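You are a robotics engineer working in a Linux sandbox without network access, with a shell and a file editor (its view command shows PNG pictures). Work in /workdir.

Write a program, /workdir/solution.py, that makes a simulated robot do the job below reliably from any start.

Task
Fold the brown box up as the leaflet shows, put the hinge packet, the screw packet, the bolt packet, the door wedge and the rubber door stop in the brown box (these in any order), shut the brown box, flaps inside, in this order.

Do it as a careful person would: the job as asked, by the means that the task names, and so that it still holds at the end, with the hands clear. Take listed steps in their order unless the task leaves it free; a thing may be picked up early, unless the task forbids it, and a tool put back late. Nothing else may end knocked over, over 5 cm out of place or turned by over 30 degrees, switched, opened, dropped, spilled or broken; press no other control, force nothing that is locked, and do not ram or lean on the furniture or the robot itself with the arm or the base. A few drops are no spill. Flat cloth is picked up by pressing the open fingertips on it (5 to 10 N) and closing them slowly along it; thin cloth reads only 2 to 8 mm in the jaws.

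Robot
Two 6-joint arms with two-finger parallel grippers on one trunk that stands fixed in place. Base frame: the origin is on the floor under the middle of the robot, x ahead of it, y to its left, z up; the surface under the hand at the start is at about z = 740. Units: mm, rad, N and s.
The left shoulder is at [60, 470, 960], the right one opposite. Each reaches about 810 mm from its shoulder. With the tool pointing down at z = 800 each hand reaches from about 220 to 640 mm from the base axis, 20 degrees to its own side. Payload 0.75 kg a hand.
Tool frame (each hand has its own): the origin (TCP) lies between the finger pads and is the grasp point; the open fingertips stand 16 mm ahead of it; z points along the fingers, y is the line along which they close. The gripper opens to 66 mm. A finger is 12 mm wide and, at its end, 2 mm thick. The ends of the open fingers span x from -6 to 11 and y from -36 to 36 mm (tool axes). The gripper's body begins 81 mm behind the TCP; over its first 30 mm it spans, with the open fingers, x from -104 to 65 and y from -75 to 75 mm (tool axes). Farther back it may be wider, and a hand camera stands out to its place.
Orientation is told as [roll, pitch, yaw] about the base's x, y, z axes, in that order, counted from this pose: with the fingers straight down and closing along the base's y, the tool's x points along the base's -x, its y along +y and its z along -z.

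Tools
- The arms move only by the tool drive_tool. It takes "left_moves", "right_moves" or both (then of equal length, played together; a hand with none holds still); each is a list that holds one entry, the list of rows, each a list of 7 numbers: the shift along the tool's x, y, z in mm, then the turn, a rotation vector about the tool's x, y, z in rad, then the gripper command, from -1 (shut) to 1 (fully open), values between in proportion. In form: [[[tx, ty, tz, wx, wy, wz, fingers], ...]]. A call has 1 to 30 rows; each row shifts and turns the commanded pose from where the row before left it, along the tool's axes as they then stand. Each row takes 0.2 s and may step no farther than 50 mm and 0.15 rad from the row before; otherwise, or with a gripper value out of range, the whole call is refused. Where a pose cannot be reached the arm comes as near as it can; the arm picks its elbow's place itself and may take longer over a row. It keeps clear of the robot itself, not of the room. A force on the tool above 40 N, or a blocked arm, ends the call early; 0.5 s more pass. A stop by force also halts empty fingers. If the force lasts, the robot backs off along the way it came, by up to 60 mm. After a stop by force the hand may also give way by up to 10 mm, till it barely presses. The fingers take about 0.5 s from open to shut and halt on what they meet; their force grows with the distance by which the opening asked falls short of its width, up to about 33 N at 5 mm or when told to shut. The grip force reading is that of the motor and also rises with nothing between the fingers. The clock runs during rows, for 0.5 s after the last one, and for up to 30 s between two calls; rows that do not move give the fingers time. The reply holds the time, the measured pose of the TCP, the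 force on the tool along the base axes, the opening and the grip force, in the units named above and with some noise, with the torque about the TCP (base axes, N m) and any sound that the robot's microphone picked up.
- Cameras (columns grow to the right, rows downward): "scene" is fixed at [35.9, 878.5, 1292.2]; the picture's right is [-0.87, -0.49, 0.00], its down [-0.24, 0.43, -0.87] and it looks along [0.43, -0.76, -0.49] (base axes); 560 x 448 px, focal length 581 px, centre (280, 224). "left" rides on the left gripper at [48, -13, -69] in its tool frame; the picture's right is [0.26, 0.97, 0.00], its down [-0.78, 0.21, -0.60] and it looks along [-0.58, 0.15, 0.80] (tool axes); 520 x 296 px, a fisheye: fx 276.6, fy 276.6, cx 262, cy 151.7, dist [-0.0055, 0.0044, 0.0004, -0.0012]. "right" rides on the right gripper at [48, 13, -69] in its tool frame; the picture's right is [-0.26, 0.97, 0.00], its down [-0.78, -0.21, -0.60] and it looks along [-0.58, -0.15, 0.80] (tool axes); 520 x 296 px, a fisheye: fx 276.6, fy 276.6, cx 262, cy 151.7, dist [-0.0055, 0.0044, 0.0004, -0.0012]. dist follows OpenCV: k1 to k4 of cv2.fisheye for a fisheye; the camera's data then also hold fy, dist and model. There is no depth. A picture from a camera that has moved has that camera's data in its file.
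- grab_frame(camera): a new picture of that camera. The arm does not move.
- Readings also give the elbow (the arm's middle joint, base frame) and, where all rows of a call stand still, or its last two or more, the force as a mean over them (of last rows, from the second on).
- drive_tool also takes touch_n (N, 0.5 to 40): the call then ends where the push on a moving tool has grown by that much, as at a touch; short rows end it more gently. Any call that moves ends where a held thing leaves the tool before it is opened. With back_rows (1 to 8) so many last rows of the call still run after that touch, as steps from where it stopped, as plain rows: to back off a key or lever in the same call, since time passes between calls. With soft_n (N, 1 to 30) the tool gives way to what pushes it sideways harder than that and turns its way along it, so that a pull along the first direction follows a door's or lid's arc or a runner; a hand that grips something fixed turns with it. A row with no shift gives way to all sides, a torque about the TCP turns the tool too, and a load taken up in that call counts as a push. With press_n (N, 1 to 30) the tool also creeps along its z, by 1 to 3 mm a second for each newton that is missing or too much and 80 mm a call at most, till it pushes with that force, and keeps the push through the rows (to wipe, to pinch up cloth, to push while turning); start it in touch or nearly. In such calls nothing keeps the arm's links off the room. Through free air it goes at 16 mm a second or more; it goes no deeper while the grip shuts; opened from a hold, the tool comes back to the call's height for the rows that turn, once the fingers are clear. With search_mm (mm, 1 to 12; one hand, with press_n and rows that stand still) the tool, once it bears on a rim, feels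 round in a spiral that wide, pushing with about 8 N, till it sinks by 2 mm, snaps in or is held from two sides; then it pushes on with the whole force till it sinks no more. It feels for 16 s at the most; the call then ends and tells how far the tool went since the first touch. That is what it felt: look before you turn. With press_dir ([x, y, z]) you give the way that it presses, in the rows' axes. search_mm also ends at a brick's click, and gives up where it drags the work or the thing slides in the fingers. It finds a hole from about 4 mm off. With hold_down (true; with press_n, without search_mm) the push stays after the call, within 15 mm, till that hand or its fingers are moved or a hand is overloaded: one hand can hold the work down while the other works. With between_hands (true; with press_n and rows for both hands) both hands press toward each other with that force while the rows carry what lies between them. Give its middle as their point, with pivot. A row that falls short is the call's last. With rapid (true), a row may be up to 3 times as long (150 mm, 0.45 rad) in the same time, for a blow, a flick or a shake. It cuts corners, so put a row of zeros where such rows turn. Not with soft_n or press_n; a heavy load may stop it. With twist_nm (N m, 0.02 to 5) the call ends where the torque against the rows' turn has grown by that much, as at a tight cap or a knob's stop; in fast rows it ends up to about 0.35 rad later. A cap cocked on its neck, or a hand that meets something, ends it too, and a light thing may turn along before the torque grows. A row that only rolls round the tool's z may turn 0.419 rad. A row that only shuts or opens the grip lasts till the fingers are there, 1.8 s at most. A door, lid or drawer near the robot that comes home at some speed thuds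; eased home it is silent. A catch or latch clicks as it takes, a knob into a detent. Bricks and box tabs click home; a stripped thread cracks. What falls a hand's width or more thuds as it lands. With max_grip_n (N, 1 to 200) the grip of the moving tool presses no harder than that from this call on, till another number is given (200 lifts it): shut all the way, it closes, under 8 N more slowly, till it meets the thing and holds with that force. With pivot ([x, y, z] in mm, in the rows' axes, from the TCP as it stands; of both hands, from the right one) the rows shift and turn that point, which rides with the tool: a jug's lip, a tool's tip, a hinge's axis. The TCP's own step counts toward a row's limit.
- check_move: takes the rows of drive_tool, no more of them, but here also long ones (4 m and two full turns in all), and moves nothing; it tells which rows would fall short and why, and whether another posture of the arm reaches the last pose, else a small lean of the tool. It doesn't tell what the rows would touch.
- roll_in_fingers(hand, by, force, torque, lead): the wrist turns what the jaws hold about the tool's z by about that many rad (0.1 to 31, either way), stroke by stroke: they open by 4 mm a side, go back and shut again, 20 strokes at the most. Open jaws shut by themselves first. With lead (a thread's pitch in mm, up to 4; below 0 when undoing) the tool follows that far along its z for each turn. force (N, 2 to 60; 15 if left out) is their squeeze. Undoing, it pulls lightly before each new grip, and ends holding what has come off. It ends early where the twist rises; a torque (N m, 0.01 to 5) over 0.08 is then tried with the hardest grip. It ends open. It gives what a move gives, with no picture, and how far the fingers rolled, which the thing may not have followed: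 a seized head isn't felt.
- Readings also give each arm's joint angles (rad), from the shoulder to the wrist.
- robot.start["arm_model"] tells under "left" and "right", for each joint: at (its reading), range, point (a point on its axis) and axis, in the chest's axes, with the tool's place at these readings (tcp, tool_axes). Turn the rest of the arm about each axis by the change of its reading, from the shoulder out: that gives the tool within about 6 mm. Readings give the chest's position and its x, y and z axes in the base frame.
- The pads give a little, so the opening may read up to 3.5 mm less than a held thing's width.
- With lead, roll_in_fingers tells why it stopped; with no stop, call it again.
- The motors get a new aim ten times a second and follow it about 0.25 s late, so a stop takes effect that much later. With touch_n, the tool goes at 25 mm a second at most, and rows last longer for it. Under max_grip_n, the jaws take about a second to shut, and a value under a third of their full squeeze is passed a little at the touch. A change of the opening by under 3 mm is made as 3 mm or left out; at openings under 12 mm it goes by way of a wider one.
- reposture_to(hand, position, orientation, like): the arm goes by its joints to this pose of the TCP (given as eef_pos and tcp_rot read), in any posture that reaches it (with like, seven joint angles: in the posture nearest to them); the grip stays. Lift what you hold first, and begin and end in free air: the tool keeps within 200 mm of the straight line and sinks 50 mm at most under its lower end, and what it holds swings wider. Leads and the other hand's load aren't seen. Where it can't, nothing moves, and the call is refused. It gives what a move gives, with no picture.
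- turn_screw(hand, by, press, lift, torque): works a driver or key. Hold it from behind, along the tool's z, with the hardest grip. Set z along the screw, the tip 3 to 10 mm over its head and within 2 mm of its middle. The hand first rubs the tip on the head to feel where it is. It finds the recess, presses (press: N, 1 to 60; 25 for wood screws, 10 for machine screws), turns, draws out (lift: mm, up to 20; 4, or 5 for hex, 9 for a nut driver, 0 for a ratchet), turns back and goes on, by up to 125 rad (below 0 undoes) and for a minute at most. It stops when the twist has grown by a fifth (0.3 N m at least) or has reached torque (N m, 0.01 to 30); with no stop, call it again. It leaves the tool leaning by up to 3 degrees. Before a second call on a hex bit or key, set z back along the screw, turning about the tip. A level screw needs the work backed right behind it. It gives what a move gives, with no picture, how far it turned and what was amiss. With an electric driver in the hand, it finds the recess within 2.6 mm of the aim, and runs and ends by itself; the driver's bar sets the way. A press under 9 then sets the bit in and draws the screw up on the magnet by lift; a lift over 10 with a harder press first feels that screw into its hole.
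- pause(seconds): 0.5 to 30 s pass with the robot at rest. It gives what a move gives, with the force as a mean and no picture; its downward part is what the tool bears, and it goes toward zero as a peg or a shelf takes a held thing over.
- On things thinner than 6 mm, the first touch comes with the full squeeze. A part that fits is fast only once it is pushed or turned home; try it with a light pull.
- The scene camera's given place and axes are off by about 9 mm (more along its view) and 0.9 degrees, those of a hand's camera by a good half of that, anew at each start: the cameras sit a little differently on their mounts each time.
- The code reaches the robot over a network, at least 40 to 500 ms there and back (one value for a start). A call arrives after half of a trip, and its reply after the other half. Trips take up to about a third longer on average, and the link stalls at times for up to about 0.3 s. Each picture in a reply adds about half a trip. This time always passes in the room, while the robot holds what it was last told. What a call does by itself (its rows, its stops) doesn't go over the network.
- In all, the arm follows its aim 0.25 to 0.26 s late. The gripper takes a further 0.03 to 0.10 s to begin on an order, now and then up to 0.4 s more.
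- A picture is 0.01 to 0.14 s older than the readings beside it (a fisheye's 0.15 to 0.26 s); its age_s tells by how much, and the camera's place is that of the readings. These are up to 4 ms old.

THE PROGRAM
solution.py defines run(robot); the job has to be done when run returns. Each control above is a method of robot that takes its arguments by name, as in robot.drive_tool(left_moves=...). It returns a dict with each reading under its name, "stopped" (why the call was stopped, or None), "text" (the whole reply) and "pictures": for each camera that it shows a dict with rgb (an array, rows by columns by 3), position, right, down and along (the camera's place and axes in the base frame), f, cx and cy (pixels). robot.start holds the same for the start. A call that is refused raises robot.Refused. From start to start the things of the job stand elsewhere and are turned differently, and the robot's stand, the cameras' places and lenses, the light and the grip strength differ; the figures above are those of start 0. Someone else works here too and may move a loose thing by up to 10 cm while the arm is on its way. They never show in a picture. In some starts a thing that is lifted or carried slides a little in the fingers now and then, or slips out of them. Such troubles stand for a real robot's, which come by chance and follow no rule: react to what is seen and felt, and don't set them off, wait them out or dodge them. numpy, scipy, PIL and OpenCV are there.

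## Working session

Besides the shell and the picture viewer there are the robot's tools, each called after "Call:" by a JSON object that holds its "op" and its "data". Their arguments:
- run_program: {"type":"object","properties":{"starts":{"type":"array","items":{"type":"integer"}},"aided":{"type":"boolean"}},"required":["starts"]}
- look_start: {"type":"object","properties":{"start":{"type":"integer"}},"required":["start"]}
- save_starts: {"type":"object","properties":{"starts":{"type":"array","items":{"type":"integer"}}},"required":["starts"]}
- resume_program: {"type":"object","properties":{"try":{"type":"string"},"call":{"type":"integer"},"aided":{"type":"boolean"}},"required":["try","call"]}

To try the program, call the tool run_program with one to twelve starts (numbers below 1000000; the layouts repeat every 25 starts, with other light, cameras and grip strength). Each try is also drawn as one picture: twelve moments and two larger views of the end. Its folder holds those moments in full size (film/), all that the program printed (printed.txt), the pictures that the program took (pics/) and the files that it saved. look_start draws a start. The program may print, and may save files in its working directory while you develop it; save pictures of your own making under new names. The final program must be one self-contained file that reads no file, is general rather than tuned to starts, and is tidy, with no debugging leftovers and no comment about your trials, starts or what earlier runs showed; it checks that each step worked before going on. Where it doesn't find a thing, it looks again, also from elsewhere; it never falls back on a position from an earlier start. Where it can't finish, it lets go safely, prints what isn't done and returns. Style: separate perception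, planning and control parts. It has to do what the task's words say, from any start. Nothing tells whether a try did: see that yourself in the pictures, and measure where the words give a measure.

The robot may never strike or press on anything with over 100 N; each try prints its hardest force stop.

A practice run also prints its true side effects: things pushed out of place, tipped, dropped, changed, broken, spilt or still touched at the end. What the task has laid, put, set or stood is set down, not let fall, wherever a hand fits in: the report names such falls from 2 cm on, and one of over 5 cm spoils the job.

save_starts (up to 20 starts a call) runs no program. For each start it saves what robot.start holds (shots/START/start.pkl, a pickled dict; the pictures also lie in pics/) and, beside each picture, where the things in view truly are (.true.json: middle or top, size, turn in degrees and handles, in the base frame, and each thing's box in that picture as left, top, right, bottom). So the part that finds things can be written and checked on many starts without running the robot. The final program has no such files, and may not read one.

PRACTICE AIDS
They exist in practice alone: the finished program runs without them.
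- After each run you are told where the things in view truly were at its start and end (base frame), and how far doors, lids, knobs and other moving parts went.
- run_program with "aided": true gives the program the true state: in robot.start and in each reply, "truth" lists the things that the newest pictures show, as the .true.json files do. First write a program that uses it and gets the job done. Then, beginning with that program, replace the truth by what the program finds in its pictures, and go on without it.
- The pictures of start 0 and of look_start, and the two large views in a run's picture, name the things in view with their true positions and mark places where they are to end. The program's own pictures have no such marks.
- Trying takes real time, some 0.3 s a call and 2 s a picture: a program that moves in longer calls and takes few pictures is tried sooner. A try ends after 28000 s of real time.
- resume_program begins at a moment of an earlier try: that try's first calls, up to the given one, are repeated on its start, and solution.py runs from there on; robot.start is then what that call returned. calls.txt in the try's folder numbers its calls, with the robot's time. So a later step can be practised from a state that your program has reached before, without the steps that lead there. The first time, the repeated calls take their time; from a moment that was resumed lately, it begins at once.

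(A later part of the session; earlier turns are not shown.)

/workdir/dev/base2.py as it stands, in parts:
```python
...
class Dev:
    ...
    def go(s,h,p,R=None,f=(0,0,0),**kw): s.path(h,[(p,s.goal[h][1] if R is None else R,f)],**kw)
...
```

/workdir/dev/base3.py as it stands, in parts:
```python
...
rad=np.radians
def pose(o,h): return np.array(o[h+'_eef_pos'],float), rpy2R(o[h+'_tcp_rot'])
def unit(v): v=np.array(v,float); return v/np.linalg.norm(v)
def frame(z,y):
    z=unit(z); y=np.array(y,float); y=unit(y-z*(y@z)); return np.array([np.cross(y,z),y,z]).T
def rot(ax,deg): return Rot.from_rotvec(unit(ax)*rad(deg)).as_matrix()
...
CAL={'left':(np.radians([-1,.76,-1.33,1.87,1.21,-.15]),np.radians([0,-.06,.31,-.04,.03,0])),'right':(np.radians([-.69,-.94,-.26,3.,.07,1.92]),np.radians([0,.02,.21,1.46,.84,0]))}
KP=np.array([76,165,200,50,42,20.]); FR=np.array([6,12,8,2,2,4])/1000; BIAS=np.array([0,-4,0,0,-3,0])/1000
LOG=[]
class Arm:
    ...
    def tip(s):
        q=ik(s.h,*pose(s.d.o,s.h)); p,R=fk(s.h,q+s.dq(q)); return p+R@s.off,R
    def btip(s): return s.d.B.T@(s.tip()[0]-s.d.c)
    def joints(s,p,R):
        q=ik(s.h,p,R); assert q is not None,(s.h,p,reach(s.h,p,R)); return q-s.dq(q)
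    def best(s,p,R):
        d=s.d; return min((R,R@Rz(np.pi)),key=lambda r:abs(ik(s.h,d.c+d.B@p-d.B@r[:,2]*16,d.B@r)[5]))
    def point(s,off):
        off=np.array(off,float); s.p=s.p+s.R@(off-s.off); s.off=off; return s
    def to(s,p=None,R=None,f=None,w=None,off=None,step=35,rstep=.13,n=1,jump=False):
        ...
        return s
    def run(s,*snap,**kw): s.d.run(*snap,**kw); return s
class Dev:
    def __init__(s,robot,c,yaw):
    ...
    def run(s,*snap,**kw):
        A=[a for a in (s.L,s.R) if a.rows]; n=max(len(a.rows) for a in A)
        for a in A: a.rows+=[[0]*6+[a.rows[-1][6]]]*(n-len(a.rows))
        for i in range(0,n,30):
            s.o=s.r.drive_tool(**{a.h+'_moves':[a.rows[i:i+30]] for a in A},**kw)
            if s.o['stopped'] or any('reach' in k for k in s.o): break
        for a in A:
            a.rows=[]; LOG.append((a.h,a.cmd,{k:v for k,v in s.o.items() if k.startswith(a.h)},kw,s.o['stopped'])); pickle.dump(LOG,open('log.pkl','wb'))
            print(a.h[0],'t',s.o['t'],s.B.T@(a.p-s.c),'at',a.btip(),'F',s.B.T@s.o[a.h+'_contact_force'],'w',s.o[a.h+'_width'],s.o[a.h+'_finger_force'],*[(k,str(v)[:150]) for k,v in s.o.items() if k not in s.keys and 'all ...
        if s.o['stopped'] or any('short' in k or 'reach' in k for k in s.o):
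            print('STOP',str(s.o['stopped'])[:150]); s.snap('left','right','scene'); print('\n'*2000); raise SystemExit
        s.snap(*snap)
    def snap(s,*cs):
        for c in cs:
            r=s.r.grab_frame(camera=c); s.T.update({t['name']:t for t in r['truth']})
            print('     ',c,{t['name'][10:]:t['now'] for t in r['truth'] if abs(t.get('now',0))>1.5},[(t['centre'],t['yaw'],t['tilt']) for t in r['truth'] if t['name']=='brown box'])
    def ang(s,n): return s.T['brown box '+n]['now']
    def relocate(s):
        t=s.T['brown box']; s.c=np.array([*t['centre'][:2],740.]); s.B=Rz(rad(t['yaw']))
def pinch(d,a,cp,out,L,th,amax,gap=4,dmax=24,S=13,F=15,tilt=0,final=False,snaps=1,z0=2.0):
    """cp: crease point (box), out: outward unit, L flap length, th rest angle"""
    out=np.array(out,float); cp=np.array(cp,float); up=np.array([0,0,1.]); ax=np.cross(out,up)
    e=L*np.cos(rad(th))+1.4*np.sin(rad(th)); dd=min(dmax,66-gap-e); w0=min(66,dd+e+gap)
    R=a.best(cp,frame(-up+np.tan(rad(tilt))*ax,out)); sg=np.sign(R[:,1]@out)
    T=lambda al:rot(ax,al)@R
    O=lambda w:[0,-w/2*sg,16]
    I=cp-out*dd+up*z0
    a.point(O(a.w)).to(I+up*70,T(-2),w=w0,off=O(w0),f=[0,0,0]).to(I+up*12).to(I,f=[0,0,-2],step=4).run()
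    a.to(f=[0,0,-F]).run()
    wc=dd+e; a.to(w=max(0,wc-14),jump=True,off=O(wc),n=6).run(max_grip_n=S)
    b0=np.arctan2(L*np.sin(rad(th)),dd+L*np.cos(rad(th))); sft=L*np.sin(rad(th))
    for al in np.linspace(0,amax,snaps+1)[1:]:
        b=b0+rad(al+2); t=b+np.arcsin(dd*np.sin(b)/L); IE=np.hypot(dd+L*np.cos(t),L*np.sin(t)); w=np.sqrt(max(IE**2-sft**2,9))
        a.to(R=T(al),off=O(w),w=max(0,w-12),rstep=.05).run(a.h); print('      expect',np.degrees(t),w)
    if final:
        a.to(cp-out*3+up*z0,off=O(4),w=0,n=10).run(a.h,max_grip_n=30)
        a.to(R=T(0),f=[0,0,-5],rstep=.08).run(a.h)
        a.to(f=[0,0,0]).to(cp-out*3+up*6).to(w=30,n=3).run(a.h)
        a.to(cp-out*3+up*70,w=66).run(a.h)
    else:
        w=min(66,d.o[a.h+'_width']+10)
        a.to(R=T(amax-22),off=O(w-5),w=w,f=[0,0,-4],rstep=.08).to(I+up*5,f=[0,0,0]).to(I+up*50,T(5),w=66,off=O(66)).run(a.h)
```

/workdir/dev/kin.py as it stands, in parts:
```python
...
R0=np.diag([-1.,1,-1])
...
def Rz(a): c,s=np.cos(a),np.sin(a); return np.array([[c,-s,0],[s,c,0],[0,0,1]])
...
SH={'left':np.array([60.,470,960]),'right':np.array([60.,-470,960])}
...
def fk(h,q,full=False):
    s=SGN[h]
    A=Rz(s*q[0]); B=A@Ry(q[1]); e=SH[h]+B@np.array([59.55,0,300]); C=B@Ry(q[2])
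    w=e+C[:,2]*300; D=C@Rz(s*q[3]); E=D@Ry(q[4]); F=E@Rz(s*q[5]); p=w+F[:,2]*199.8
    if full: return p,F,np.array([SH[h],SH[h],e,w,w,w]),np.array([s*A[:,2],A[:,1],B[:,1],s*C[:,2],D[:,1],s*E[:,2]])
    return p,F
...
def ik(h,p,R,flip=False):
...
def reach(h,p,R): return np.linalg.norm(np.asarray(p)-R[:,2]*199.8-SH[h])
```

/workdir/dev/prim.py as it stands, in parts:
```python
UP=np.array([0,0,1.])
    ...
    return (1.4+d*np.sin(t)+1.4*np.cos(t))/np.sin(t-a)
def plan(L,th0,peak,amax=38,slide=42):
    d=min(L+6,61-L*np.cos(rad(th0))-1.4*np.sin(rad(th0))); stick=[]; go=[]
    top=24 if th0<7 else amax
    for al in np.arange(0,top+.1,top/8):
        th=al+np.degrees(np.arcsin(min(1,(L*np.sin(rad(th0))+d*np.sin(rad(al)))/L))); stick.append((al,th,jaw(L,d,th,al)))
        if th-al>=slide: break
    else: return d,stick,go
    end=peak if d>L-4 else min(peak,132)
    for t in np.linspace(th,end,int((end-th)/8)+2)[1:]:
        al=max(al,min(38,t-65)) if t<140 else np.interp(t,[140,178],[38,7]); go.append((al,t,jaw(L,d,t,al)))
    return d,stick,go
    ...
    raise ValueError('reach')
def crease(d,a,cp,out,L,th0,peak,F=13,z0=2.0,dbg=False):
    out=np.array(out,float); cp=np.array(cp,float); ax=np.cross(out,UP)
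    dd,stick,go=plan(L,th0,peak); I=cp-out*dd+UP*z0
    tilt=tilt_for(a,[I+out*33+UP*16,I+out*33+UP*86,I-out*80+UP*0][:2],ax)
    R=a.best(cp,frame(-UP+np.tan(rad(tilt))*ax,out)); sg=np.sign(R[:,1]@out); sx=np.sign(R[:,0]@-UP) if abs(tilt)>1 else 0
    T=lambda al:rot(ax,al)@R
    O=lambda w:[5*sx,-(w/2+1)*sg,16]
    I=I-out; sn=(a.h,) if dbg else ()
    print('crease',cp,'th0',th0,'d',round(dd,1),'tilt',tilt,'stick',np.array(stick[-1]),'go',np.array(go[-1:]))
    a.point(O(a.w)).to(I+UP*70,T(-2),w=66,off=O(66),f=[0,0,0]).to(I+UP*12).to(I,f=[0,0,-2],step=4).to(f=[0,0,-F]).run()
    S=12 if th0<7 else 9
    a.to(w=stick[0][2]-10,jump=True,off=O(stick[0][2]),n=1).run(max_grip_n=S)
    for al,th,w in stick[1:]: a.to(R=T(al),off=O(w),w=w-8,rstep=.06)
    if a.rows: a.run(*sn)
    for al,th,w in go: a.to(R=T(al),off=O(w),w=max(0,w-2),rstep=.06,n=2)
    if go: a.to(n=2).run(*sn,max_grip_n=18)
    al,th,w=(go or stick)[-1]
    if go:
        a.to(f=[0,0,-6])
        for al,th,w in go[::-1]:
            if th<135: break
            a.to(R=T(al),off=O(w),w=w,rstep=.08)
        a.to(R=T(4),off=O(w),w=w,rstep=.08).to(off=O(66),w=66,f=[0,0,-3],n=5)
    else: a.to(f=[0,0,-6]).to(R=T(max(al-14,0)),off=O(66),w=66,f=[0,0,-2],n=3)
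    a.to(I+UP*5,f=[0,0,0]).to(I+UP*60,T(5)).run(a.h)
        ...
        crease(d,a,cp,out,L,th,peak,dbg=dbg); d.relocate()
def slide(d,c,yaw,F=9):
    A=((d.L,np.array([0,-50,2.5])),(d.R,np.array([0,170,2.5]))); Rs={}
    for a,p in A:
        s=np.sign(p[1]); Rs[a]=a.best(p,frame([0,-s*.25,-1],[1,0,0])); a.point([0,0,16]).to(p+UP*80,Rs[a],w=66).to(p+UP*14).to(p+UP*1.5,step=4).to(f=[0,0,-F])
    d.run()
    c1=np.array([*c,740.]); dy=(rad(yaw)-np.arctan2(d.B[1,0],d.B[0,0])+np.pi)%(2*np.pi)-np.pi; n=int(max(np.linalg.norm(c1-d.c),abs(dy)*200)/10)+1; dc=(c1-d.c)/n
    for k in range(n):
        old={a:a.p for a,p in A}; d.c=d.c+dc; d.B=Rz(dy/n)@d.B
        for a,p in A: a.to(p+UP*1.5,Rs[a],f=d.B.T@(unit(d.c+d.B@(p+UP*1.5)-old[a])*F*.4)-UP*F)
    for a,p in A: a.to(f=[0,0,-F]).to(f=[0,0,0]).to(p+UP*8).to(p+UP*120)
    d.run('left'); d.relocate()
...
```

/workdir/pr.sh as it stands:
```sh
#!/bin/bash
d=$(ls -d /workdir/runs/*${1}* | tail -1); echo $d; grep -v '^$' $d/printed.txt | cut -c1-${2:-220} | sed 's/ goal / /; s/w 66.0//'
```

```bash
cd /workdir; python3 - <<'E'
s=open('dev/base3.py').read()
s=s.replace("KP=np.array([76,165,200,50,42,20.])","KP=np.array([75,250,220,50,50,20.])")
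s=s.replace("    def run(s,*snap,**kw):\n        A=","    def run(s,*snap,fix=0,**kw):\n        A=")
s=s.replace("            print(a.h[0],'t'","            if fix: a.cmd=fk(a.h,ik(a.h,*a.cmd)+fix*(ik(a.h,*pose(s.o,a.h))-a.joints(a.p-a.R@a.off,a.R)))\n            print(a.h[0],'t'")
s=s.replace("(k,str(v)[:150]) for k,v in s.o.items() if k not in s.keys and 'allow' not in k","(k,str(v)[:150]) for k,v in s.o.items() if k not in s.keys and 'allow' not in k and 'still' not in k")
s=s[:s.index('def pinch')]
open('dev/base3.py','w').write(s)
s=open('dev/prim.py').read()
s=s.replace("F=13,z0","F=17,z0").replace("def slide(d,c,yaw,F=9)","def slide(d,c,yaw,F=12)").replace(".to(p+UP*14).to(p+UP*1.5,step=4).to(f=[0,0,-F])\n    d.run()",".to(p+UP*20)\n    d.run(fix=.7)\n    for a,p in A: a.to(p+UP*1.5,step=5).to(f=[0,0,-F])\n    d.run()")
s=s.replace(".to(I+UP*12).to(I,f=[0,0,-2],step=4)",".to(I+UP*20).run(fix=.6).to(I,f=[0,0,-2],step=5)")
open('dev/prim.py','w').write(s)
E
cat > dev/p2.py <<'E'
def lean(a,ps,y,z0=-UP,lim=588):
    """tool direction near z0 leaning toward the shoulder as needed (box frame)"""
    d=a.d; v=d.B.T@(d.c+d.B@ps[0]-SH[a.h]); v[2]=0; v=unit(v)
    for t in np.arange(0,1.2,.04):
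        R=frame(unit(z0)+t*v,y)
        if all(reach(a.h,d.c+d.B@(p-R[:,2]*16),d.B@R)<lim for p in ps): return a.best(ps[0],R)
    raise ValueError('reach')
def hold(a,p,z0,y=(1,0,0),F=14,w=66):
    p=np.array([*p,2.5]); R=lean(a,[p,p+UP*90],y,z0)
    a.point([0,0,16]).to(p+UP*90,R,w=w,f=[0,0,0]).to(p+UP*20).run(fix=.7).to(p+UP*1.,f=[0,0,-4],step=5).run()
    a.rows=[[0]*6+[w/33-1]]*10; a.run(press_n=F,hold_down=True,press_dir=list(map(float,a.cmd[1].T@-UP)))
    return p
def unhold(a,p): a.to(p+UP*20,f=[0,0,0],step=6).to(p+UP*110).run(fix=1)
def ear(d,a,sx,sy,peak=150,dbg=True,r=42):
    sn='right' if sx>0 else 'left'; th=rad(d.ang(sn+' side'))
    def P(e,th,rr=r):
        u=np.array([sx*np.cos(th),0,np.sin(th)]); n=np.array([-sx*np.sin(th),0,np.cos(th)]); Y=np.array([0,sy,0.])
        e=rad(e); dr=Y*np.cos(e)+n*np.sin(e); nn=-Y*np.sin(e)+n*np.cos(e)
        return np.array([sx*106.55,sy*78.2,1.4])+44*u+rr*dr-nn*11
    es=np.arange(-20,peak+1,10); T=lambda e:th+rad(np.interp(e,[-10,20,50,90,150],[0,20,20,8,-10]))
    ps=[P(e,T(e)) for e in es]; ps=[np.r_[p[:2],np.interp(e,[0,60],[42,48])] for e,p in zip(es,ps)]; R=lean(a,[p-UP*28 for p in ps]+[ps[0]+UP*50,ps[-1]+UP*50],[1,0,0]); print('ear tool',R[:,2]*100)
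    a.point([0,0,-12]).to(ps[0]+UP*70,R,w=0,f=[0,0,0]).to(ps[0]+UP*45).run(fix=.6).to(ps[0],step=15)
    for e,p in zip(es,ps):
        a.to(p)
        if dbg and e in (40,90): a.run(a.h)
    a.to(n=2).run('scene')
    for p in ps[::-1][1:8]: a.to(p)
    a.to(p+UP*70).run('scene',fix=.3)
E
cat > dev/e13.py <<'E'
def run(robot):
    d=Dev(robot,(391,87),179); a=d.L; b=d.R; d.snap('scene')
    d.T.setdefault('brown box left side',{'now':65})
    p=hold(b,(0,105),[0,-.3,-1])
    ear(d,a,1,-1); ear(d,a,-1,-1)
    unhold(b,p); d.snap('scene'); d.relocate()
    slide(d,(388,-25),180)
    b.to([0,200,130]); d.run(fix=.5)
    p=hold(a,(0,-105),[0,.3,-1])
    ear(d,b,1,1,160); ear(d,b,-1,1,160)
    unhold(a,p); a.to([0,-200,130],w=66); b.to([0,200,130],w=66); d.run('scene','left','right')
    print('\n'*2000)
E
cat dev/kin.py dev/base3.py dev/prim.py dev/p2.py dev/e13.py > solution.py
```

```text
(no output)
```

Call:
{"op": "resume_program", "data": {"try": "021_start12", "call": 139, "aided": true}}

```text
start 12: the program ran to its end; ended at 375 s after 55 calls; force stops 0; side effects: none; picture: runs/025_start12/film.png
truly, at the start (base frame, mm): brown box middle [431.0, 67.0, 741.0], turned -178.0 degrees; hinge packet middle [657.0, 339.0, 749.0], turned -101.0 degrees; brown box inside top [431.0, 65.0, 743.0], turned -178.0 degrees; screw packet middle [329.0, 320.0, 750.0], turned 136.0 degrees; bolt packet middle [414.0, 432.0, 749.0], turned 146.0 degrees; door wedge middle [525.0, -393.0, 750.0], turned -71.0 degrees; rubber door stop middle [370.0, -334.0, 750.0], turned -156.0 degrees; brown box right back ear middle [305.0, -43.0, 741.0], turned to 0.0 degrees (shut 90.0, open 0.0); brown box right lid wing middle [319.0, -147.0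, 741.0], turned to 0.0 degrees (shut 90.0, open 0.0); brown box back wall middle [436.0, -38.0, 741.0], turned to -0.0 degrees (shut 90.0, open 0.0); brown box wall top middle [426.0, 200.0, 741.0], turned to -0.0 degrees (shut 90.0, open 0.0); brown box front wall middle [427.0, 173.0, 741.0], turned to -0.0 degrees (shut 90.0, open 0.0); brown box inner wall middle [425.0, 227.0, 741.0], turned to -0.0 degrees (shut 90.0, open 0.0); brown box lid middle [439.0, -139.0, 741.0], turned to 0.0 degrees (shut 90.0, open 0.0); brown box right front ear middle [297.0, 169.0, 741.0], turned to -0.0 degrees (shut 90.0, open 0.0); brown box right side middle [301.0, 62.0, 741.0], turned to 0.0 degrees (shut 90.0, open 0.0)
truly, at the end (base frame, mm): brown box middle [412.0, -5.0, 742.0], turned 179.0 degrees; hinge packet middle [657.0, 339.0, 749.0], turned -101.0 degrees; brown box inside top [412.0, -7.0, 743.0], turned 179.0 degrees; screw packet middle [329.0, 320.0, 750.0], turned 136.0 degrees; bolt packet middle [414.0, 432.0, 749.0], turned 146.0 degrees; door wedge middle [525.0, -393.0, 750.0], turned -71.0 degrees; rubber door stop middle [370.0, -334.0, 750.0], turned -156.0 degrees; brown box lid middle [408.0, -211.0, 741.0], turned to 0.0 degrees (shut 90.0, open 0.0); brown box right lid wing middle [308.0, -212.0, 760.0], turned to 95.6 degrees (shut 90.0, open 0.0); brown box lid flap middle [407.0, -286.0, 761.0], turned to 95.4 degrees (shut 90.0, open 0.0); brown box back wall middle [410.0, -111.0, 742.0], turned to -0.0 degrees (shut 90.0, open 0.0); brown box left lid wing middle [508.0, -216.0, 760.0], turned to 97.6 degrees (shut 90.0, open 0.0); brown box inner wall middle [415.0, 155.0, 742.0], turned to 1.0 degrees (shut 90.0, open 0.0); brown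 box right back ear middle [298.0, -108.0, 765.0], turned to 4.2 degrees (shut 90.0, open 0.0); brown box wall top middle [415.0, 128.0, 742.0], turned to 0.8 degrees (shut 90.0, open 0.0); brown box front wall middle [414.0, 101.0, 742.0], turned to -0.0 degrees (shut 90.0, open 0.0)
truly, parts that move: brown box right back ear turns from 90 (shut) to 0 (open) degrees: 0 at the start, -3.7 to 16.2 on the way, 4.2 at the end; brown box right lid wing turns from 90 (shut) to 0 (open) degrees: 0 at the start, 0 to 95.7 on the way, 95.6 at the end; brown box back wall turns from 90 (shut) to 0 (open) degrees: -0 at the start, -7.8 to 3 on the way, -0 at the end; brown box wall top turns from 90 (shut) to 0 (open) degrees: -0 at the start, -0 to 4.5 on the way, 0.8 at the end; brown box front wall turns from 90 (shut) to 0 (open) degrees: -0 at the start, -12.7 to 1.6 on the way, -0 at the end; brown box inner wall turns from 90 (shut) to 0 (open) degrees: -0 at the start, -0 to 5.2 on the way, 1 at the end; brown box lid turns from 90 (shut) to 0 (open) degrees: 0 at the start, -0.2 to 0.2 on the way, 0 at the end; brown box right front ear turns from 90 (shut) to 0 (open) degrees: -0 at the start, -1 to 22.8 on the way, 4.6 at the end
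 w 65.5 0.1
r t 374.4 [ -0. 200. 130.] at [  1.1 197.3 130.9] F [-3.1 -5.1 -1.6] w 65.5 0.1
      scene {'right lid wing': 95.6, 'lid flap': 95.4, 'left lid wing': 97.6, 'right back ear': 4.2} [([412.0, -5.0, 742.0], 179.0, 0)]
      left {'right lid wing': 95.6, 'lid flap': 95.4, 'left lid wing': 97.6, 'right back ear': 4.2} [([412.0, -5.0, 742.0], 179.0, 0)]
      right {'right lid wing': 95.6, 'lid flap': 95.4, 'left lid wing': 97.6, 'right back ear': 4.2} [([412.0, -5.0, 742.0], 179.0, 0)]
```

```bash
cd /workdir; ./pr.sh 025 200 | sed "s/'//g; s/, [a-z]* lid wing: [0-9.]*//g"
```

```text
/workdir/runs/025_start12
      scene {lid flap: 95.7, right side: 71.2} [([391.0, 87.0, 742.0], 179.0, 0)]
r t 296.9 [  0.  105.   22.5] at [ -0.7 109.1  20. ] F [ 0.  -0.2  2.6]  0.0
r t 298.4 [  0.  105.    3.5] at [  1.4 108.6   8. ] F [ 4.9  7.  14.2] w 65.8 0.0
r t 301.1 [  0.  105.    3.5] at [  1.1 108.1   8. ] F [ 4.4  6.9 15.8] w 65.8 0.1
ear tool [   0.    0. -100.]
l t 303.1 [ 144.1 -113.9   87. ] at [ 143.3 -116.4   85.3] F [-0.1  0.9  2.1] w 11.7 0.1
l t 305.8 [  87.1 -117.4   46. ] at [  91.8 -118.8   46.4] F [ 6.8 -6.9  3.8] w 0.0 8.8
      left {right front ear: 21.2, back wall: 1.9, front wall: -6.7, inner wall: 2.1, right side: 110.0} [([392.0, 89.0, 744.0], 179.0, 2)]
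l t 307.8 [ 73.5 -89.2  48. ] at [  76.4 -104.9   45.9] F [ 11.3 -17.8   9.3] w 0.0 8.2
      left {right front ear: 22.8, back wall: 3.0, front wall: -12.7, right back ear: -3.7, wall top: 4.5, inner wall: 5.2, right side: 121.2} [([401.0, 85.0, 746.0], 178.0, 3)]
l t 310.4 [101.  -47.3  48. ] at [105.3 -46.7  46.7] F [ 2.  -0.4  1. ] w 0.0 8.8
      scene {right side: 92.3, right front ear: 9.3} [([405.0, 81.0, 742.0], 178.0, 0)]
l t 313.1 [ 73.4 -96.3 118. ] at [ 74.2 -97.9 116. ] F [ 1.  -0.5 -2.7] w 0.0 9.3
      scene {right front ear: 8.4, right side: 72.7} [([409.0, 85.0, 742.0], 176.0, 0)]
ear tool [   0.    0. -100.]
l t 315.8 [-147.5 -113.9   87. ] at [-144.5 -116.2   85. ] F [ 4.7 -2.3  2.4] w 0.0 9.2
l t 318.5 [ -91.9 -117.4   46. ] at [ -91.6 -117.1   41.7] F [-6.7  4.2 -4.3] w 0.0 8.7
      left {left side: 50.8} [([409.0, 85.0, 741.0], 176.0, 0)]
l t 320.4 [-79.2 -89.2  48. ] at [-79.3 -86.8  47.5] F [ 6.  -4.   1.5] w 0.0 9.0
      left {left side: 50.8} [([409.0, 85.0, 741.0], 176.0, 0)]
l t 323.0 [-106.8  -47.3   48. ] at [-106.8  -48.    46.9] F [ 8.3 -6.7  1.7] w 0.0 9.0
      scene {left side: 50.8} [([409.0, 85.0, 741.0], 176.0, 0)]
l t 325.8 [-78.9 -96.3 118. ] at [-77.6 -96.  111.3] F [-1.9  1.6 -2.6] w 0.0 9.0
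      scene {right lid wing: 95.7} [([409.0, 85.0, 741.0], 176.0, 0)]
r t 328.2 [  0.  105.  112.5] at [  1.9 108.3 108.1] F [-0.   0.4 -3.4]  0.1
      scene {left side: 50.9} [([404.0, 85.0, 742.0], 176.0, 0)]
l t 330.2 [ -0.  -50.   22.5] at [  2.4 -44.8  24.7] F [-0.2 -0.8  2.3] w 65.5 0.0
r t 330.2 [  0.  170.   22.5] at [ -3.5 168.7  26.9] F [ 0.6 -0.7  2. ]  0.0
l t 332.3 [ -0. -50.   4.] at [  1.6 -48.5   2.9] F [ 0.4  1.  13.6] w 65.3 0.1
r t 332.3 [  0. 170.   4.] at [ -2.3 169.4   7.9] F [ 4.   5.1 22.2]  0.1
l t 337.7 [  0.  -50.  122.5] at [ -1.  -50.5 117.8] F [-0.4  0.9 -3.6] w 65.5 0.0
r t 337.7 [ -0.  170.  122.5] at [  1.7 167.8 119. ] F [ 0.6 -0.5 -3.1]  0.1
      left {lid flap: 95.4, right side: 72.1, right front ear: 8.4} [([400.0, -2.0, 742.0], 177.0, 0)]
r t 338.9 [ -0. 200. 130.] at [  2.3 197.9 125.9] F [ 0.4 -0.8 -4. ]  0.1
l t 340.6 [  -0.  -105.    22.5] at [  -4.8 -110.1   23.7] F [-1.2  0.8  1.6] w 65.5 0.0
l t 342.1 [  -0.  -105.     3.5] at [  -0.8 -110.1    3.7] F [ 6.5 -7.  12.2] w 65.1 0.1
l t 344.8 [  -0.  -105.     3.5] at [  -1.7 -109.5    3.7] F [ 6.9 -7.8 15.5] w 64.9 0.0
ear tool [  -0.   -0. -100.]
r t 347.0 [143.6 113.9  87. ] at [141.  114.1  86.3] F [-0.3 -0.6  2.1] w 6.7 0.0
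r t 349.7 [ 86.4 117.4  46. ] at [ 91.6 119.8  44. ] F [ 8.5 10.6  3.7] w 0.0 5.7
      right {right back ear: 15.7, front wall: -2.4, wall top: 2.4, right front ear: 8.0, back wall: -5.6, right side: 113.4} [([406.0, -5.0, 745.0], 177.0, 1)]
r t 351.8 [72.7 89.2 48. ] at [76.9 98.6 45.9] F [ 9.8 15.7  5.1] w 0.0 6.2
      right {right back ear: 15.6, front wall: 1.6, right side: 118.7, back wall: -7.4} [([418.0, 0.0, 744.0], 180.0, 2)]
r t 354.6 [105.3  42.5  48. ] at [105.3  42.1  47.3] F [2.9 8.8 2.1] w 0.0 5.9
      scene {right side: 85.7, right back ear: 3.7, right front ear: 4.6, left side: 51.3} [([420.0, 2.0, 742.0], 180.0, 0)]
r t 357.4 [ 72.7  89.2 118. ] at [ 71.2  87.9 114.9] F [ 0.9  0.  -1.7] w 0.0 6.0
      scene {right back ear: 4.3, right front ear: 4.6, right side: 72.7, left side: 51.3} [([422.0, -1.0, 742.0], -179.0, 0)]
ear tool [-15.4 -12.2 -98.1]
r t 360.1 [-153.3  113.9   87. ] at [-152.6  115.4   82.5] F [4.5 3.  1.7] w 0.0 5.9
r t 362.8 [-103.1  117.4   46. ] at [-101.4  114.2   43.4] F [-7.2 -6.  -3.7] w 0.0 5.7
      right {left lid wing: 97.7, right front ear: 4.6, left side: 50.5} [([415.0, -4.0, 742.0], 178.0, 0)]
r t 364.7 [-92.9  89.2  48. ] at [-92.   88.4  49.8] F [7.1 7.6 2.7] w 0.0 5.5
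      right {left side: 50.5, right front ear: 4.6} [([415.0, -4.0, 741.0], 178.0, 0)]
r t 367.5 [-123.3   42.5   48. ] at [-124.    41.9   48.1] F [ 9.  10.4  1.3] w 0.0 5.8
      scene {left side: 50.5, right front ear: 4.6, right side: 72.6} [([415.0, -4.0, 741.0], 178.0, 0)]
r t 370.4 [-92.9  89.2 118. ] at [-90.5  89.4 114.3] F [-0.7 -0.2 -3.6] w 0.0 6.0
      scene {right front ear: 4.6, left side: 50.5, right side: 72.6} [([415.0, -4.0, 741.0], 178.0, 0)]
l t 372.8 [  -0.  -105.   112.5] at [  -1.7 -107.4  103.3] F [-0.4 -0.3 -2.6] w 65.5 0.0
l t 374.4 [   0. -200.  130.] at [   0.3 -198.2  130.5] F [-5.3  2.8 -3. ] w 65.5 0.1
r t 374.4 [ -0. 200. 130.] at [  1.1 197.3 130.9] F [-3.1 -5.1 -1.6] w 65.5 0.1
      scene {right lid wing: 95.6, lid flap: 95.4, right back ear: 4.2} [([412.0, -5.0, 742.0], 179.0, 0)]
      left {right lid wing: 95.6, lid flap: 95.4, right back ear: 4.2} [([412.0, -5.0, 742.0], 179.0, 0)]
      right {right lid wing: 95.6, lid flap: 95.4, right back ear: 4.2} [([412.0, -5.0, 742.0], 179.0, 0)]
```

```bash
cd /workdir; python3 - <<'E'
s=open('dev/p2.py').read()
s=s[:s.index('def ear')]+'''def ear(d,a,sx,sy,peak=155,dbg=True,r=32,z=20):
    H=np.array([sx*106.55,sy*78.2,z]); Q=lambda e:Rz(rad(e)*sx*sy); P=lambda e:H+Q(e)@[0,sy*r,0]
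    R=frame(-UP,[1,0,0]); R=min((R,R@Rz(np.pi)),key=lambda R:max(abs(ik(a.h,d.c+d.B@(P(e)+UP*16),d.B@Q(e)@R)[5]) for e in range(0,peak+1,5)))
    o=np.array([sx*12,0,0])
    a.point([0,0,16]).to(P(0)+o+UP*80,R,w=66,f=[0,0,0]).to(P(0)+o+UP*55).run(fix=.6).to(P(0)+o,step=15).to(P(0),w=0,n=3).to(n=2).run(*([a.h] if dbg else []),max_grip_n=200)
    for e in np.linspace(0,peak,21)[1:]:
        a.to(P(e),Q(e)@R,rstep=.14)
    a.to(n=2).run('scene')
    for e in np.linspace(peak,85,10)[1:]: a.to(P(e),Q(e)@R,rstep=.14)
    a.to(w=40,n=2).to(P(e)+UP*80).run('scene',fix=.3)
def slide(d,c,yaw,F=6,pts=((0,-40),(0,170))):
    A=[(a,np.array([*p,2.5])) for a,p in zip((d.L,d.R),pts)]; Rs={}
    for a,p in A:
        s=np.sign(p[1]); Rs[a]=a.best(p,frame([0,-s*.25,-1],[1,0,0])); a.point([0,0,16]).to(p+UP*90,Rs[a],w=66,f=[0,0,0]).to(p+UP*20)
    d.run(fix=.7)
    for a,p in A: a.to(p,step=5).to(f=[0,0,-F])
    d.run()
    loc={a:a.btip()*[1,1,0]+[0,0,2.5] for a,p in A}
    c1=np.array([*c,740.]); dy=(rad(yaw)-np.arctan2(d.B[1,0],d.B[0,0])+np.pi)%(2*np.pi)-np.pi; n=int(max(np.linalg.norm(c1-d.c),abs(dy)*200)/12)+1; dc=(c1-d.c)/n
    for k in range(n):
        d.c=d.c+dc; d.B=Rz(dy/n)@d.B
        for a,p in A: a.to(loc[a],Rs[a])
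    d.run(); ex={a:np.zeros(3) for a,p in A}
    for k in range(3):
        e={a:(loc[a]-a.btip())*[1,1,0] for a,p in A}
        if max(np.linalg.norm(v) for v in e.values())<4: break
        for a,p in A: ex[a]+=e[a]; a.to(loc[a]+ex[a],step=6)
        d.run()
    for a,p in A: a.to(loc[a],n=2).to(f=[0,0,0]).to(loc[a]+UP*8).to(loc[a]+UP*120)
    d.run('left',fix=.5); d.relocate()
'''
open('dev/p2.py','w').write(s)
E
cat > dev/e13.py <<'E'
def run(robot):
    d=Dev(robot,(391,87),179); a=d.L; b=d.R; d.snap('scene')
    p=hold(b,(0,125),[0,-.3,-1]); d.snap('left'); d.relocate()
    ear(d,a,1,-1,145); d.relocate(); ear(d,a,-1,-1,145)
    unhold(b,p); d.snap('scene'); d.relocate()
    slide(d,(385,-25),180)
    b.to([0,200,130]); d.run(fix=.5)
    p=hold(a,(0,-115),[0,.3,-1]); d.snap('right'); d.relocate()
    ear(d,b,1,1,160); d.relocate(); ear(d,b,-1,1,160)
    unhold(a,p); a.to([0,-200,130],w=66); b.to([0,200,130],b.best(np.array([0,200,130]),frame(-UP,[1,0,0])),w=66); d.run('scene','left','right')
    print('\n'*2000)
E
cat dev/kin.py dev/base3.py dev/prim.py dev/p2.py dev/e13.py > solution.py
cat > ps.sh <<'E'
#!/bin/bash
/workdir/pr.sh "$1" ${2:-210} | sed "s/'//g; s/, [a-z]* lid wing: 9[0-9.]*//g; s/, lid flap: 9[0-9.]*//; s/  */ /g"
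E
chmod +x ps.sh
```

```text
(no output)
```

Call:
{"op": "resume_program", "data": {"try": "021_start12", "call": 139, "aided": true}}

```text
start 12: the program ran to its end; ended at 364 s after 37 calls; force stops 0; side effects: kit box front is still touched; picture: runs/026_start12/film.png
truly, at the start (base frame, mm): brown box middle [431.0, 67.0, 741.0], turned -178.0 degrees; hinge packet middle [657.0, 339.0, 749.0], turned -101.0 degrees; brown box inside top [431.0, 65.0, 743.0], turned -178.0 degrees; screw packet middle [329.0, 320.0, 750.0], turned 136.0 degrees; bolt packet middle [414.0, 432.0, 749.0], turned 146.0 degrees; door wedge middle [525.0, -393.0, 750.0], turned -71.0 degrees; rubber door stop middle [370.0, -334.0, 750.0], turned -156.0 degrees; brown box right back ear middle [305.0, -43.0, 741.0], turned to 0.0 degrees (shut 90.0, open 0.0); brown box right lid wing middle [319.0, -147.0, 741.0], turned to 0.0 degrees (shut 90.0, open 0.0); brown box back wall middle [436.0, -38.0, 741.0], turned to -0.0 degrees (shut 90.0, open 0.0); brown box wall top middle [426.0, 200.0, 741.0], turned to -0.0 degrees (shut 90.0, open 0.0); brown box front wall middle [427.0, 173.0, 741.0], turned to -0.0 degrees (shut 90.0, open 0.0); brown box inner wall middle [425.0, 227.0, 741.0], turned to -0.0 degrees (shut 90.0, open 0.0); brown box lid middle [439.0, -139.0, 741.0], turned to 0.0 degrees (shut 90.0, open 0.0); brown box right front ear middle [297.0, 169.0, 741.0], turned to -0.0 degrees (shut 90.0, open 0.0); brown box right side middle [301.0, 62.0, 741.0], turned to 0.0 degrees (shut 90.0, open 0.0)
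truly, at the end (base frame, mm): brown box middle [395.0, -10.0, 742.0], turned 178.0 degrees; hinge packet middle [657.0, 339.0, 749.0], turned -101.0 degrees; brown box inside top [395.0, -12.0, 743.0], turned 178.0 degrees; screw packet middle [329.0, 320.0, 750.0], turned 136.0 degrees; bolt packet middle [414.0, 432.0, 749.0], turned 146.0 degrees; door wedge middle [525.0, -393.0, 750.0], turned -71.0 degrees; rubber door stop middle [370.0, -334.0, 750.0], turned -156.0 degrees; brown box wall top middle [401.0, 123.0, 741.0], turned to 0.6 degrees (shut 90.0, open 0.0); brown box front wall middle [399.0, 96.0, 741.0], turned to -0.1 degrees (shut 90.0, open 0.0); brown box inner wall middle [402.0, 150.0, 742.0], turned to 0.0 degrees (shut 90.0, open 0.0); brown box right front ear middle [312.0, 79.0, 773.0], turned to 75.1 degrees (shut 90.0, open 0.0); brown box left front ear middle [490.0, 72.0, 775.0], turned to 74.4 degrees (shut 90.0, open 0.0); brown box right back ear middle [276.0, -110.0, 764.0], turned to -1.0 degrees (shut 90.0, open 0.0); brown box right lid wing middle [286.0, -215.0, 760.0], turned to 95.7 degrees (shut 90.0, open 0.0); brown box back wall middle [391.0, -115.0, 742.0], turned to -0.0 degrees (shut 90.0, open 0.0); brown box lid middle [386.0, -216.0, 742.0], turned to -0.0 degrees (shut 90.0, open 0.0)
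truly, parts that move: brown box right back ear turns from 90 (shut) to 0 (open) degrees: 0 at the start, -1 to 0 on the way, -1 at the end; brown box right lid wing turns from 90 (shut) to 0 (open) degrees: 0 at the start, 0 to 95.7 on the way, 95.7 at the end; brown box back wall turns from 90 (shut) to 0 (open) degrees: -0 at the start, -1.6 to -0 on the way, -0 at the end; brown box wall top turns from 90 (shut) to 0 (open) degrees: -0 at the start, -0 to 0.6 on the way, 0.6 at the end; brown box front wall turns from 90 (shut) to 0 (open) degrees: -0 at the start, -0.1 to 0.5 on the way, -0.1 at the end; brown box inner wall turns from 90 (shut) to 0 (open) degrees: -0 at the start, -0 to -0 on the way, 0 at the end; brown box lid turns from 90 (shut) to 0 (open) degrees: 0 at the start, 0 to 1.2 on the way, -0 at the end; brown box right front ear turns from 90 (shut) to 0 (open) degrees: -0 at the start, -1 to 144.4 on the way, 75.1 at the end
 arm can', 'row 19 (row 19: joint 6 at its end (1 is at the shoulder); short by 5.0 mm and 0.105 rad)')
STOP None
      left {'right front ear': 75.1, 'left front ear': 74.4, 'right lid wing': 95.7} [([395.0, -10.0, 742.0], 178.0, 0)]
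      right {'right front ear': 75.1, 'left front ear': 74.4, 'right lid wing': 95.7, 'right side': 72.2} [([395.0, -10.0, 742.0], 178.0, 0)]
      scene {'right front ear': 75.1, 'left front ear': 74.4, 'right lid wing': 95.7} [([395.0, -10.0, 742.0], 178.0, 0)]
```

```bash
cd /workdir; ./ps.sh 026
```

```text
/workdir/runs/026_start12
 scene {lid flap: 95.7, right side: 71.2} [([391.0, 87.0, 742.0], 179.0, 0)]
r t 296.7 [ 0. 125. 22.5] at [ 1.4 128. 20.9] F [-0.3 -1. 2.7] 0.0
r t 298.2 [ 0. 125. 3.5] at [ 2.5 127.1 8.3] F [ 5.5 6.6 14.6] w 65.8 0.0
r t 300.8 [ 0. 125. 3.5] at [ 1.8 126.5 8.1] F [ 7. 7.5 15.2] w 65.8 0.1
 left {right lid wing: 95.7, right side: 71.2, left side: 64.0} [([392.0, 88.0, 742.0], 179.0, 0)]
l t 307.1 [ 118.6 -110.2 75. ] at [ 118.7 -110.9 76.9] F [-1.5 0.6 3.1] w 65.8 0.0
l t 309.6 [ 106.6 -110.2 20. ] at [ 108.5 -112.2 19.2] F [ 6.6 -7.2 8.5] w 1.8 27.4
 left {right side: 90.5} [([390.0, 90.0, 742.0], 180.0, 0)]
l t 315.0 [ 88.2 -52. 20. ] at [ 87.3 -47. 20.3] F [0.3 1.6 0. ] w 2.1 28.2
 scene {right front ear: 144.4, right side: 88.9} [([391.0, 92.0, 742.0], 179.0, 0)]
l t 319.2 [ 74.7 -81. 100. ] at [ 75.3 -84. 95.4] F [ 0.6 0.6 -3.9] w 39.8 0.1
 scene {right front ear: 76.0, right side: 72.8} [([391.0, 92.0, 742.0], 180.0, 0)]
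l t 323.0 [-118.5 -110.2 75. ] at [-118.9 -108.4 74.7] F [-1.6 0.8 1.6] 0.1
l t 325.5 [-106.5 -110.2 20. ] at [-107.9 -111.4 16.8] F [-9.6 4.7 0.1] w 1.8 27.7
 left {left front ear: 1.9, left side: 89.2} [([393.0, 92.0, 742.0], 179.0, 0)]
l t 330.9 [-88.2 -52. 20. ] at [-85.3 -52.1 17.5] F [ 5.4 -6.9 1.9] w 2.1 28.0
 scene {left front ear: 142.5, left side: 88.4} [([391.0, 93.0, 742.0], 180.0, 0)]
l t 334.9 [-74.7 -81. 100. ] at [-75.1 -80.7 94.2] F [-0.4 0.2 -3.4] w 39.8 0.1
 scene {left front ear: 75.3, left side: 65.2} [([391.0, 93.0, 742.0], 180.0, 0)]
r t 337.3 [ -0. 125. 112.5] at [ 1. 125.3 103.6] F [ 0.9 0.3 -3.3] 0.1
 scene {left front ear: 75.3, left side: 65.2} [([391.0, 92.0, 742.0], 180.0, 0)]
l t 341.1 [ 0. -40. 22.5] at [ 2.3 -43.8 21.4] F [-0.4 -0.2 2. ] w 63.9 0.0
r t 341.1 [ -0. 170. 22.5] at [ -4.3 175.8 25.4] F [-0.9 -1. 2.8] 0.1
l t 343.5 [ 0. -40. 2.5] at [ 3.7 -42.2 3.2] F [ 4.2 -4.5 15.3] w 65.1 0.0
r t 343.5 [ -0. 170. 2.5] at [ -1.9 175.9 7.9] F [ 6.7 9. 17.9] w 65.3 0.1
l t 346.2 [ 3.7 -42.2 2.5] at [ -8.1 -50.9 3.2] F [ 3.7 -9.9 10.2] 0.0
r t 346.2 [ -1.9 175.9 2.5] at [ 0.7 167.3 8.9] F [-3. -5.7 4.9] 0.1
l t 347.6 [ 15.5 -33.5 2.5] at [ -5.6 -45.9 2.8] F [-1.4 -8.1 8.9] 0.0
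r t 347.6 [ -4.4 184.5 2.5] at [ 0.2 171.8 8.8] F [-1.4 -6. 7.5] 0.0
l t 348.7 [ 24.8 -29.7 2.5] at [ 1.3 -41.5 2.9] F [-10. 1.6 6. ] w 65.1 0.1
r t 348.7 [ -6.5 188.5 2.5] at [ -0.4 175.7 8.9] F [-1.1 -5. 6.8] 0.1
l t 351.2 [ 3.7 -42.2 122.5] at [ -0.7 -44.3 116.5] F [-0.4 0.5 -3. ] 0.0
r t 351.2 [ -1.9 175.9 122.5] at [ 1.8 172. 121.2] F [-0.1 -0. -3.8] 0.1
 left {right front ear: 75.1, left front ear: 74.4, right side: 72.2} [([394.0, -8.0, 741.0], 178.0, 0)]
r t 352.4 [ 0. 200. 130.] at [ 1.5 199.6 130.8] F [-0.7 -1.2 -2.5] 0.1
l t 354.1 [ -0. -115. 22.5] at [ -1.6 -115.8 28.8] F [-0.7 0.8 2.6] 0.0
l t 355.6 [ -0. -115. 3.5] at [ 0.5 -115.8 3.8] F [ 2. -2.7 8.6] w 65.8 0.0
l t 358.3 [ -0. -115. 3.5] at [ -0.4 -115.5 3.1] F [ 5.2 -5.5 13.4] w 65.1 0.0
 right {right front ear: 75.1, left front ear: 74.4} [([395.0, -10.0, 742.0], 178.0, 0)]
r t 363.1 [118.6 110.2 75. ] at [ 88.2 130.9 110.2] F [3.4 5.2 0.8] 0.0 (right hand out of reach, approached as far as the arm can, row 19 (row 19: joint 6 at its end (1 is at the shoulder); short by
STOP None
 left {right front ear: 75.1, left front ear: 74.4} [([395.0, -10.0, 742.0], 178.0, 0)]
 right {right front ear: 75.1, left front ear: 74.4, right side: 72.2} [([395.0, -10.0, 742.0], 178.0, 0)]
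 scene {right front ear: 75.1, left front ear: 74.4} [([395.0, -10.0, 742.0], 178.0, 0)]
```

```bash
cd /workdir; python3 - <<'E'
s=open('dev/base3.py').read()
s=s.replace("    def run(s,*snap,**kw): s.d.run","""    def go(s,p,R,w=None,off=None):
        d=s.d; h=s.h
        if off is not None: s.point(off)
        p0=d.B.T@(s.p-d.c); p=np.array(p,float); w0=s.w; w=w0 if w is None else w
        q0=ik(h,s.p-s.R@s.off,s.R); q1=ik(h,d.c+d.B@(p-R@s.off),d.B@R); R0=d.B.T@s.R
        z0,z1=R0[:,2],R[:,2]; ax=np.cross(z0,z1); sw=unit(ax)*np.arcsin(min(1,np.linalg.norm(ax))) if np.linalg.norm(ax)>1e-6 else np.zeros(3)
        M=(Rot.from_rotvec(sw).as_matrix()@R0).T@R; tw=np.arctan2(M[1,0],M[0,0]); best=None
        for t in (tw,tw-2*np.pi*np.sign(tw)):
            n=int(max(np.linalg.norm(p-p0)/38,np.hypot(t,np.linalg.norm(sw))/.125))+1
            path=[(p0+(p-p0)*u,Rot.from_rotvec(sw*u).as_matrix()@R0@Rz(t*u)) for u in np.arange(1,n+1)/n]
            qs=np.array([q0]+[ik(h,d.c+d.B@(a-b@s.off),d.B@b) for a,b in path])
            if np.abs(np.diff(qs[:,5])).max()<2: break
        for k,(a,b) in enumerate(path): s.to(a,b,f=[0,0,0],w=w0+(w-w0)*min(1,(k+1)/min(n,4)),step=40,rstep=.135)
        return s
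    def run(s,*snap,**kw): s.d.run""")
open('dev/base3.py','w').write(s)
s=open('dev/p2.py').read()
s=s.replace("a.point([0,0,16]).to(P(0)+o+UP*80,R,w=66,f=[0,0,0])","a.go(P(0)+o+UP*80,R,66,[0,0,16])").replace("a.point([0,0,16]).to(p+UP*90,R,w=w,f=[0,0,0])","a.go(p+UP*90,R,w,[0,0,16])").replace("a.point([0,0,16]).to(p+UP*90,Rs[a],w=66,f=[0,0,0])","a.go(p+UP*90,Rs[a],66,[0,0,16])")
s+='''
U=lambda a:np.array([0,-np.cos(rad(a)),np.sin(rad(a))])
HF=np.array([0,-81.55,1.4])
def chain(ph,ps,r=44.7): return HF+48.05*U(ph)+6.7*U(ph+ps/2)+r*U(ph+ps)
def topang(d): return d.ang('wall top')+d.ang('inner wall')
def scoop(d,a,dbg=True):
    ps=topang(d); R=a.best(HF,frame(-UP,[0,1,0])); sg=np.sign(R[1,1]); T=lambda al:rot([1,0,0],al)@R
    E=chain(0,ps); tip=E-U(50)*(E[2]-2)/np.sin(rad(50))
    a.go(tip+[0,-15,90],T(40),66,[0,-33*sg,16]).to(tip+[0,-15,20]).run(fix=.6).to(tip+[0,-15,0],step=5).to(tip+[0,3,0],step=6).run(a.h)
    for ph in np.arange(0,91,5):
        p2=ps+np.interp(ph,[0,15,90],[5,15,25]); al=np.interp(ph,[15,65],[40,0]); ov=np.interp(ph,[0,25],[14,20])
        a.to(chain(ph,p2)-ov*U(min(ph+p2,90-al)),T(al),step=12)
        if dbg and ph in (25,55,90): a.run(a.h)
    for ph in np.arange(85,35,-10): a.to(chain(ph,p2)-20*U(min(ph+p2,90)),step=15)
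    a.to(chain(45,p2)+[0,-15,40]).run(a.h,'scene')
def roll(d,a,dbg=True,r=33):
    ph=d.ang('front wall'); ps=topang(d); R=a.best(HF,frame(-UP,[0,1,0])); sg=np.sign(R[1,1]); O=lambda w:[0,w/2*sg,16]
    E=chain(ph,ps); a.go(E+[0,-25,40],R,66,O(66)).to(E+[0,-25,-20]).run(fix=.6)
    for f in np.arange(ph,90,7): a.to(chain(f,ps+15)+[0,-10,-20],step=12)
    for p in np.arange(ps+25,181,8):
        n=U(90+p-90); tip=chain(92,p,r)+n*1.4+[0,-2,0]*(np.array(p<90)); w=np.interp(p,[80,120],[66,0]); w=min(66,max(w,tip[1]+85))
        a.to(tip,w=w,off=O(w),step=8)
        if dbg and any(p<=k<p+8 for k in (60,90,120,150)): a.run(a.h,'scene')
    a.to(w=0,n=3,jump=True).to(n=3).run(a.h,'scene',max_grip_n=200)
    a.to(w=50,off=O(50),p=tip+[0,20,0],n=3).to(tip+[0,20,90]).run(a.h,'scene')
'''
open('dev/p2.py','w').write(s)
s=open('dev/prim.py').read()
s=s.replace("a.point(O(a.w)).to(I+UP*70,T(-2),w=66,off=O(66),f=[0,0,0])","a.go(I+UP*70,T(-2),66,O(66))")
s=s.replace("def plan(L,th0,peak,amax=38,slide=42):","def plan(L,th0,peak,amax=38,slide=42,first=24):").replace("top=24 if","top=first if").replace("z0=2.0,dbg=False):","z0=2.0,dbg=False,first=24):").replace("plan(L,th0,peak);","plan(L,th0,peak,first=first);")
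open('dev/prim.py','w').write(s)
E
grep -n "" runs/026_start12/calls.txt | tail -12 | cut -d: -f2
cat > dev/e15.py <<'E'
def run(robot):
    d=Dev(robot,(394,-8),178); a=d.L; b=d.R; d.snap('right')
    for x in (a,b): x.to(x.btip()+UP*25)
    d.run(fix=1)
    p=hold(a,(0,-115),[0,.3,-1]); d.snap('right'); d.relocate()
    ear(d,b,1,1,163,False); d.relocate(); ear(d,b,-1,1,163,False)
    unhold(a,p); b.go([0,200,130],b.best(np.array([0,200,130]),frame(-UP,[1,0,0])),66); d.run('scene','left'); d.relocate()
    for k in range(2):
        crease(d,a,[0,-132,0],[0,-1,0],49,topang(d)*.95,130,first=38,dbg=True); d.relocate()
    a.to(a.btip()+[0,-70,50]).run()
    p=hold(b,(0,20),[0,-.6,-1],F=16); d.snap('left'); d.relocate()
    scoop(d,a); d.relocate(); roll(d,a)
    unhold(b,p); d.snap('scene','right')
    print('\n'*2000)
E
cat dev/kin.py dev/base3.py dev/prim.py dev/p2.py dev/e15.py > solution.py
```

```text
165 348.7 s drive_tool
166 351.2 s drive_tool
167 351.4 s grab_frame
168 352.4 s drive_tool
169 354.1 s drive_tool
170 355.6 s drive_tool
171 358.3 s drive_tool
172 358.5 s grab_frame
173 363.1 s drive_tool
174 363.2 s grab_frame
175 363.5 s grab_frame
176 363.8 s grab_frame
```

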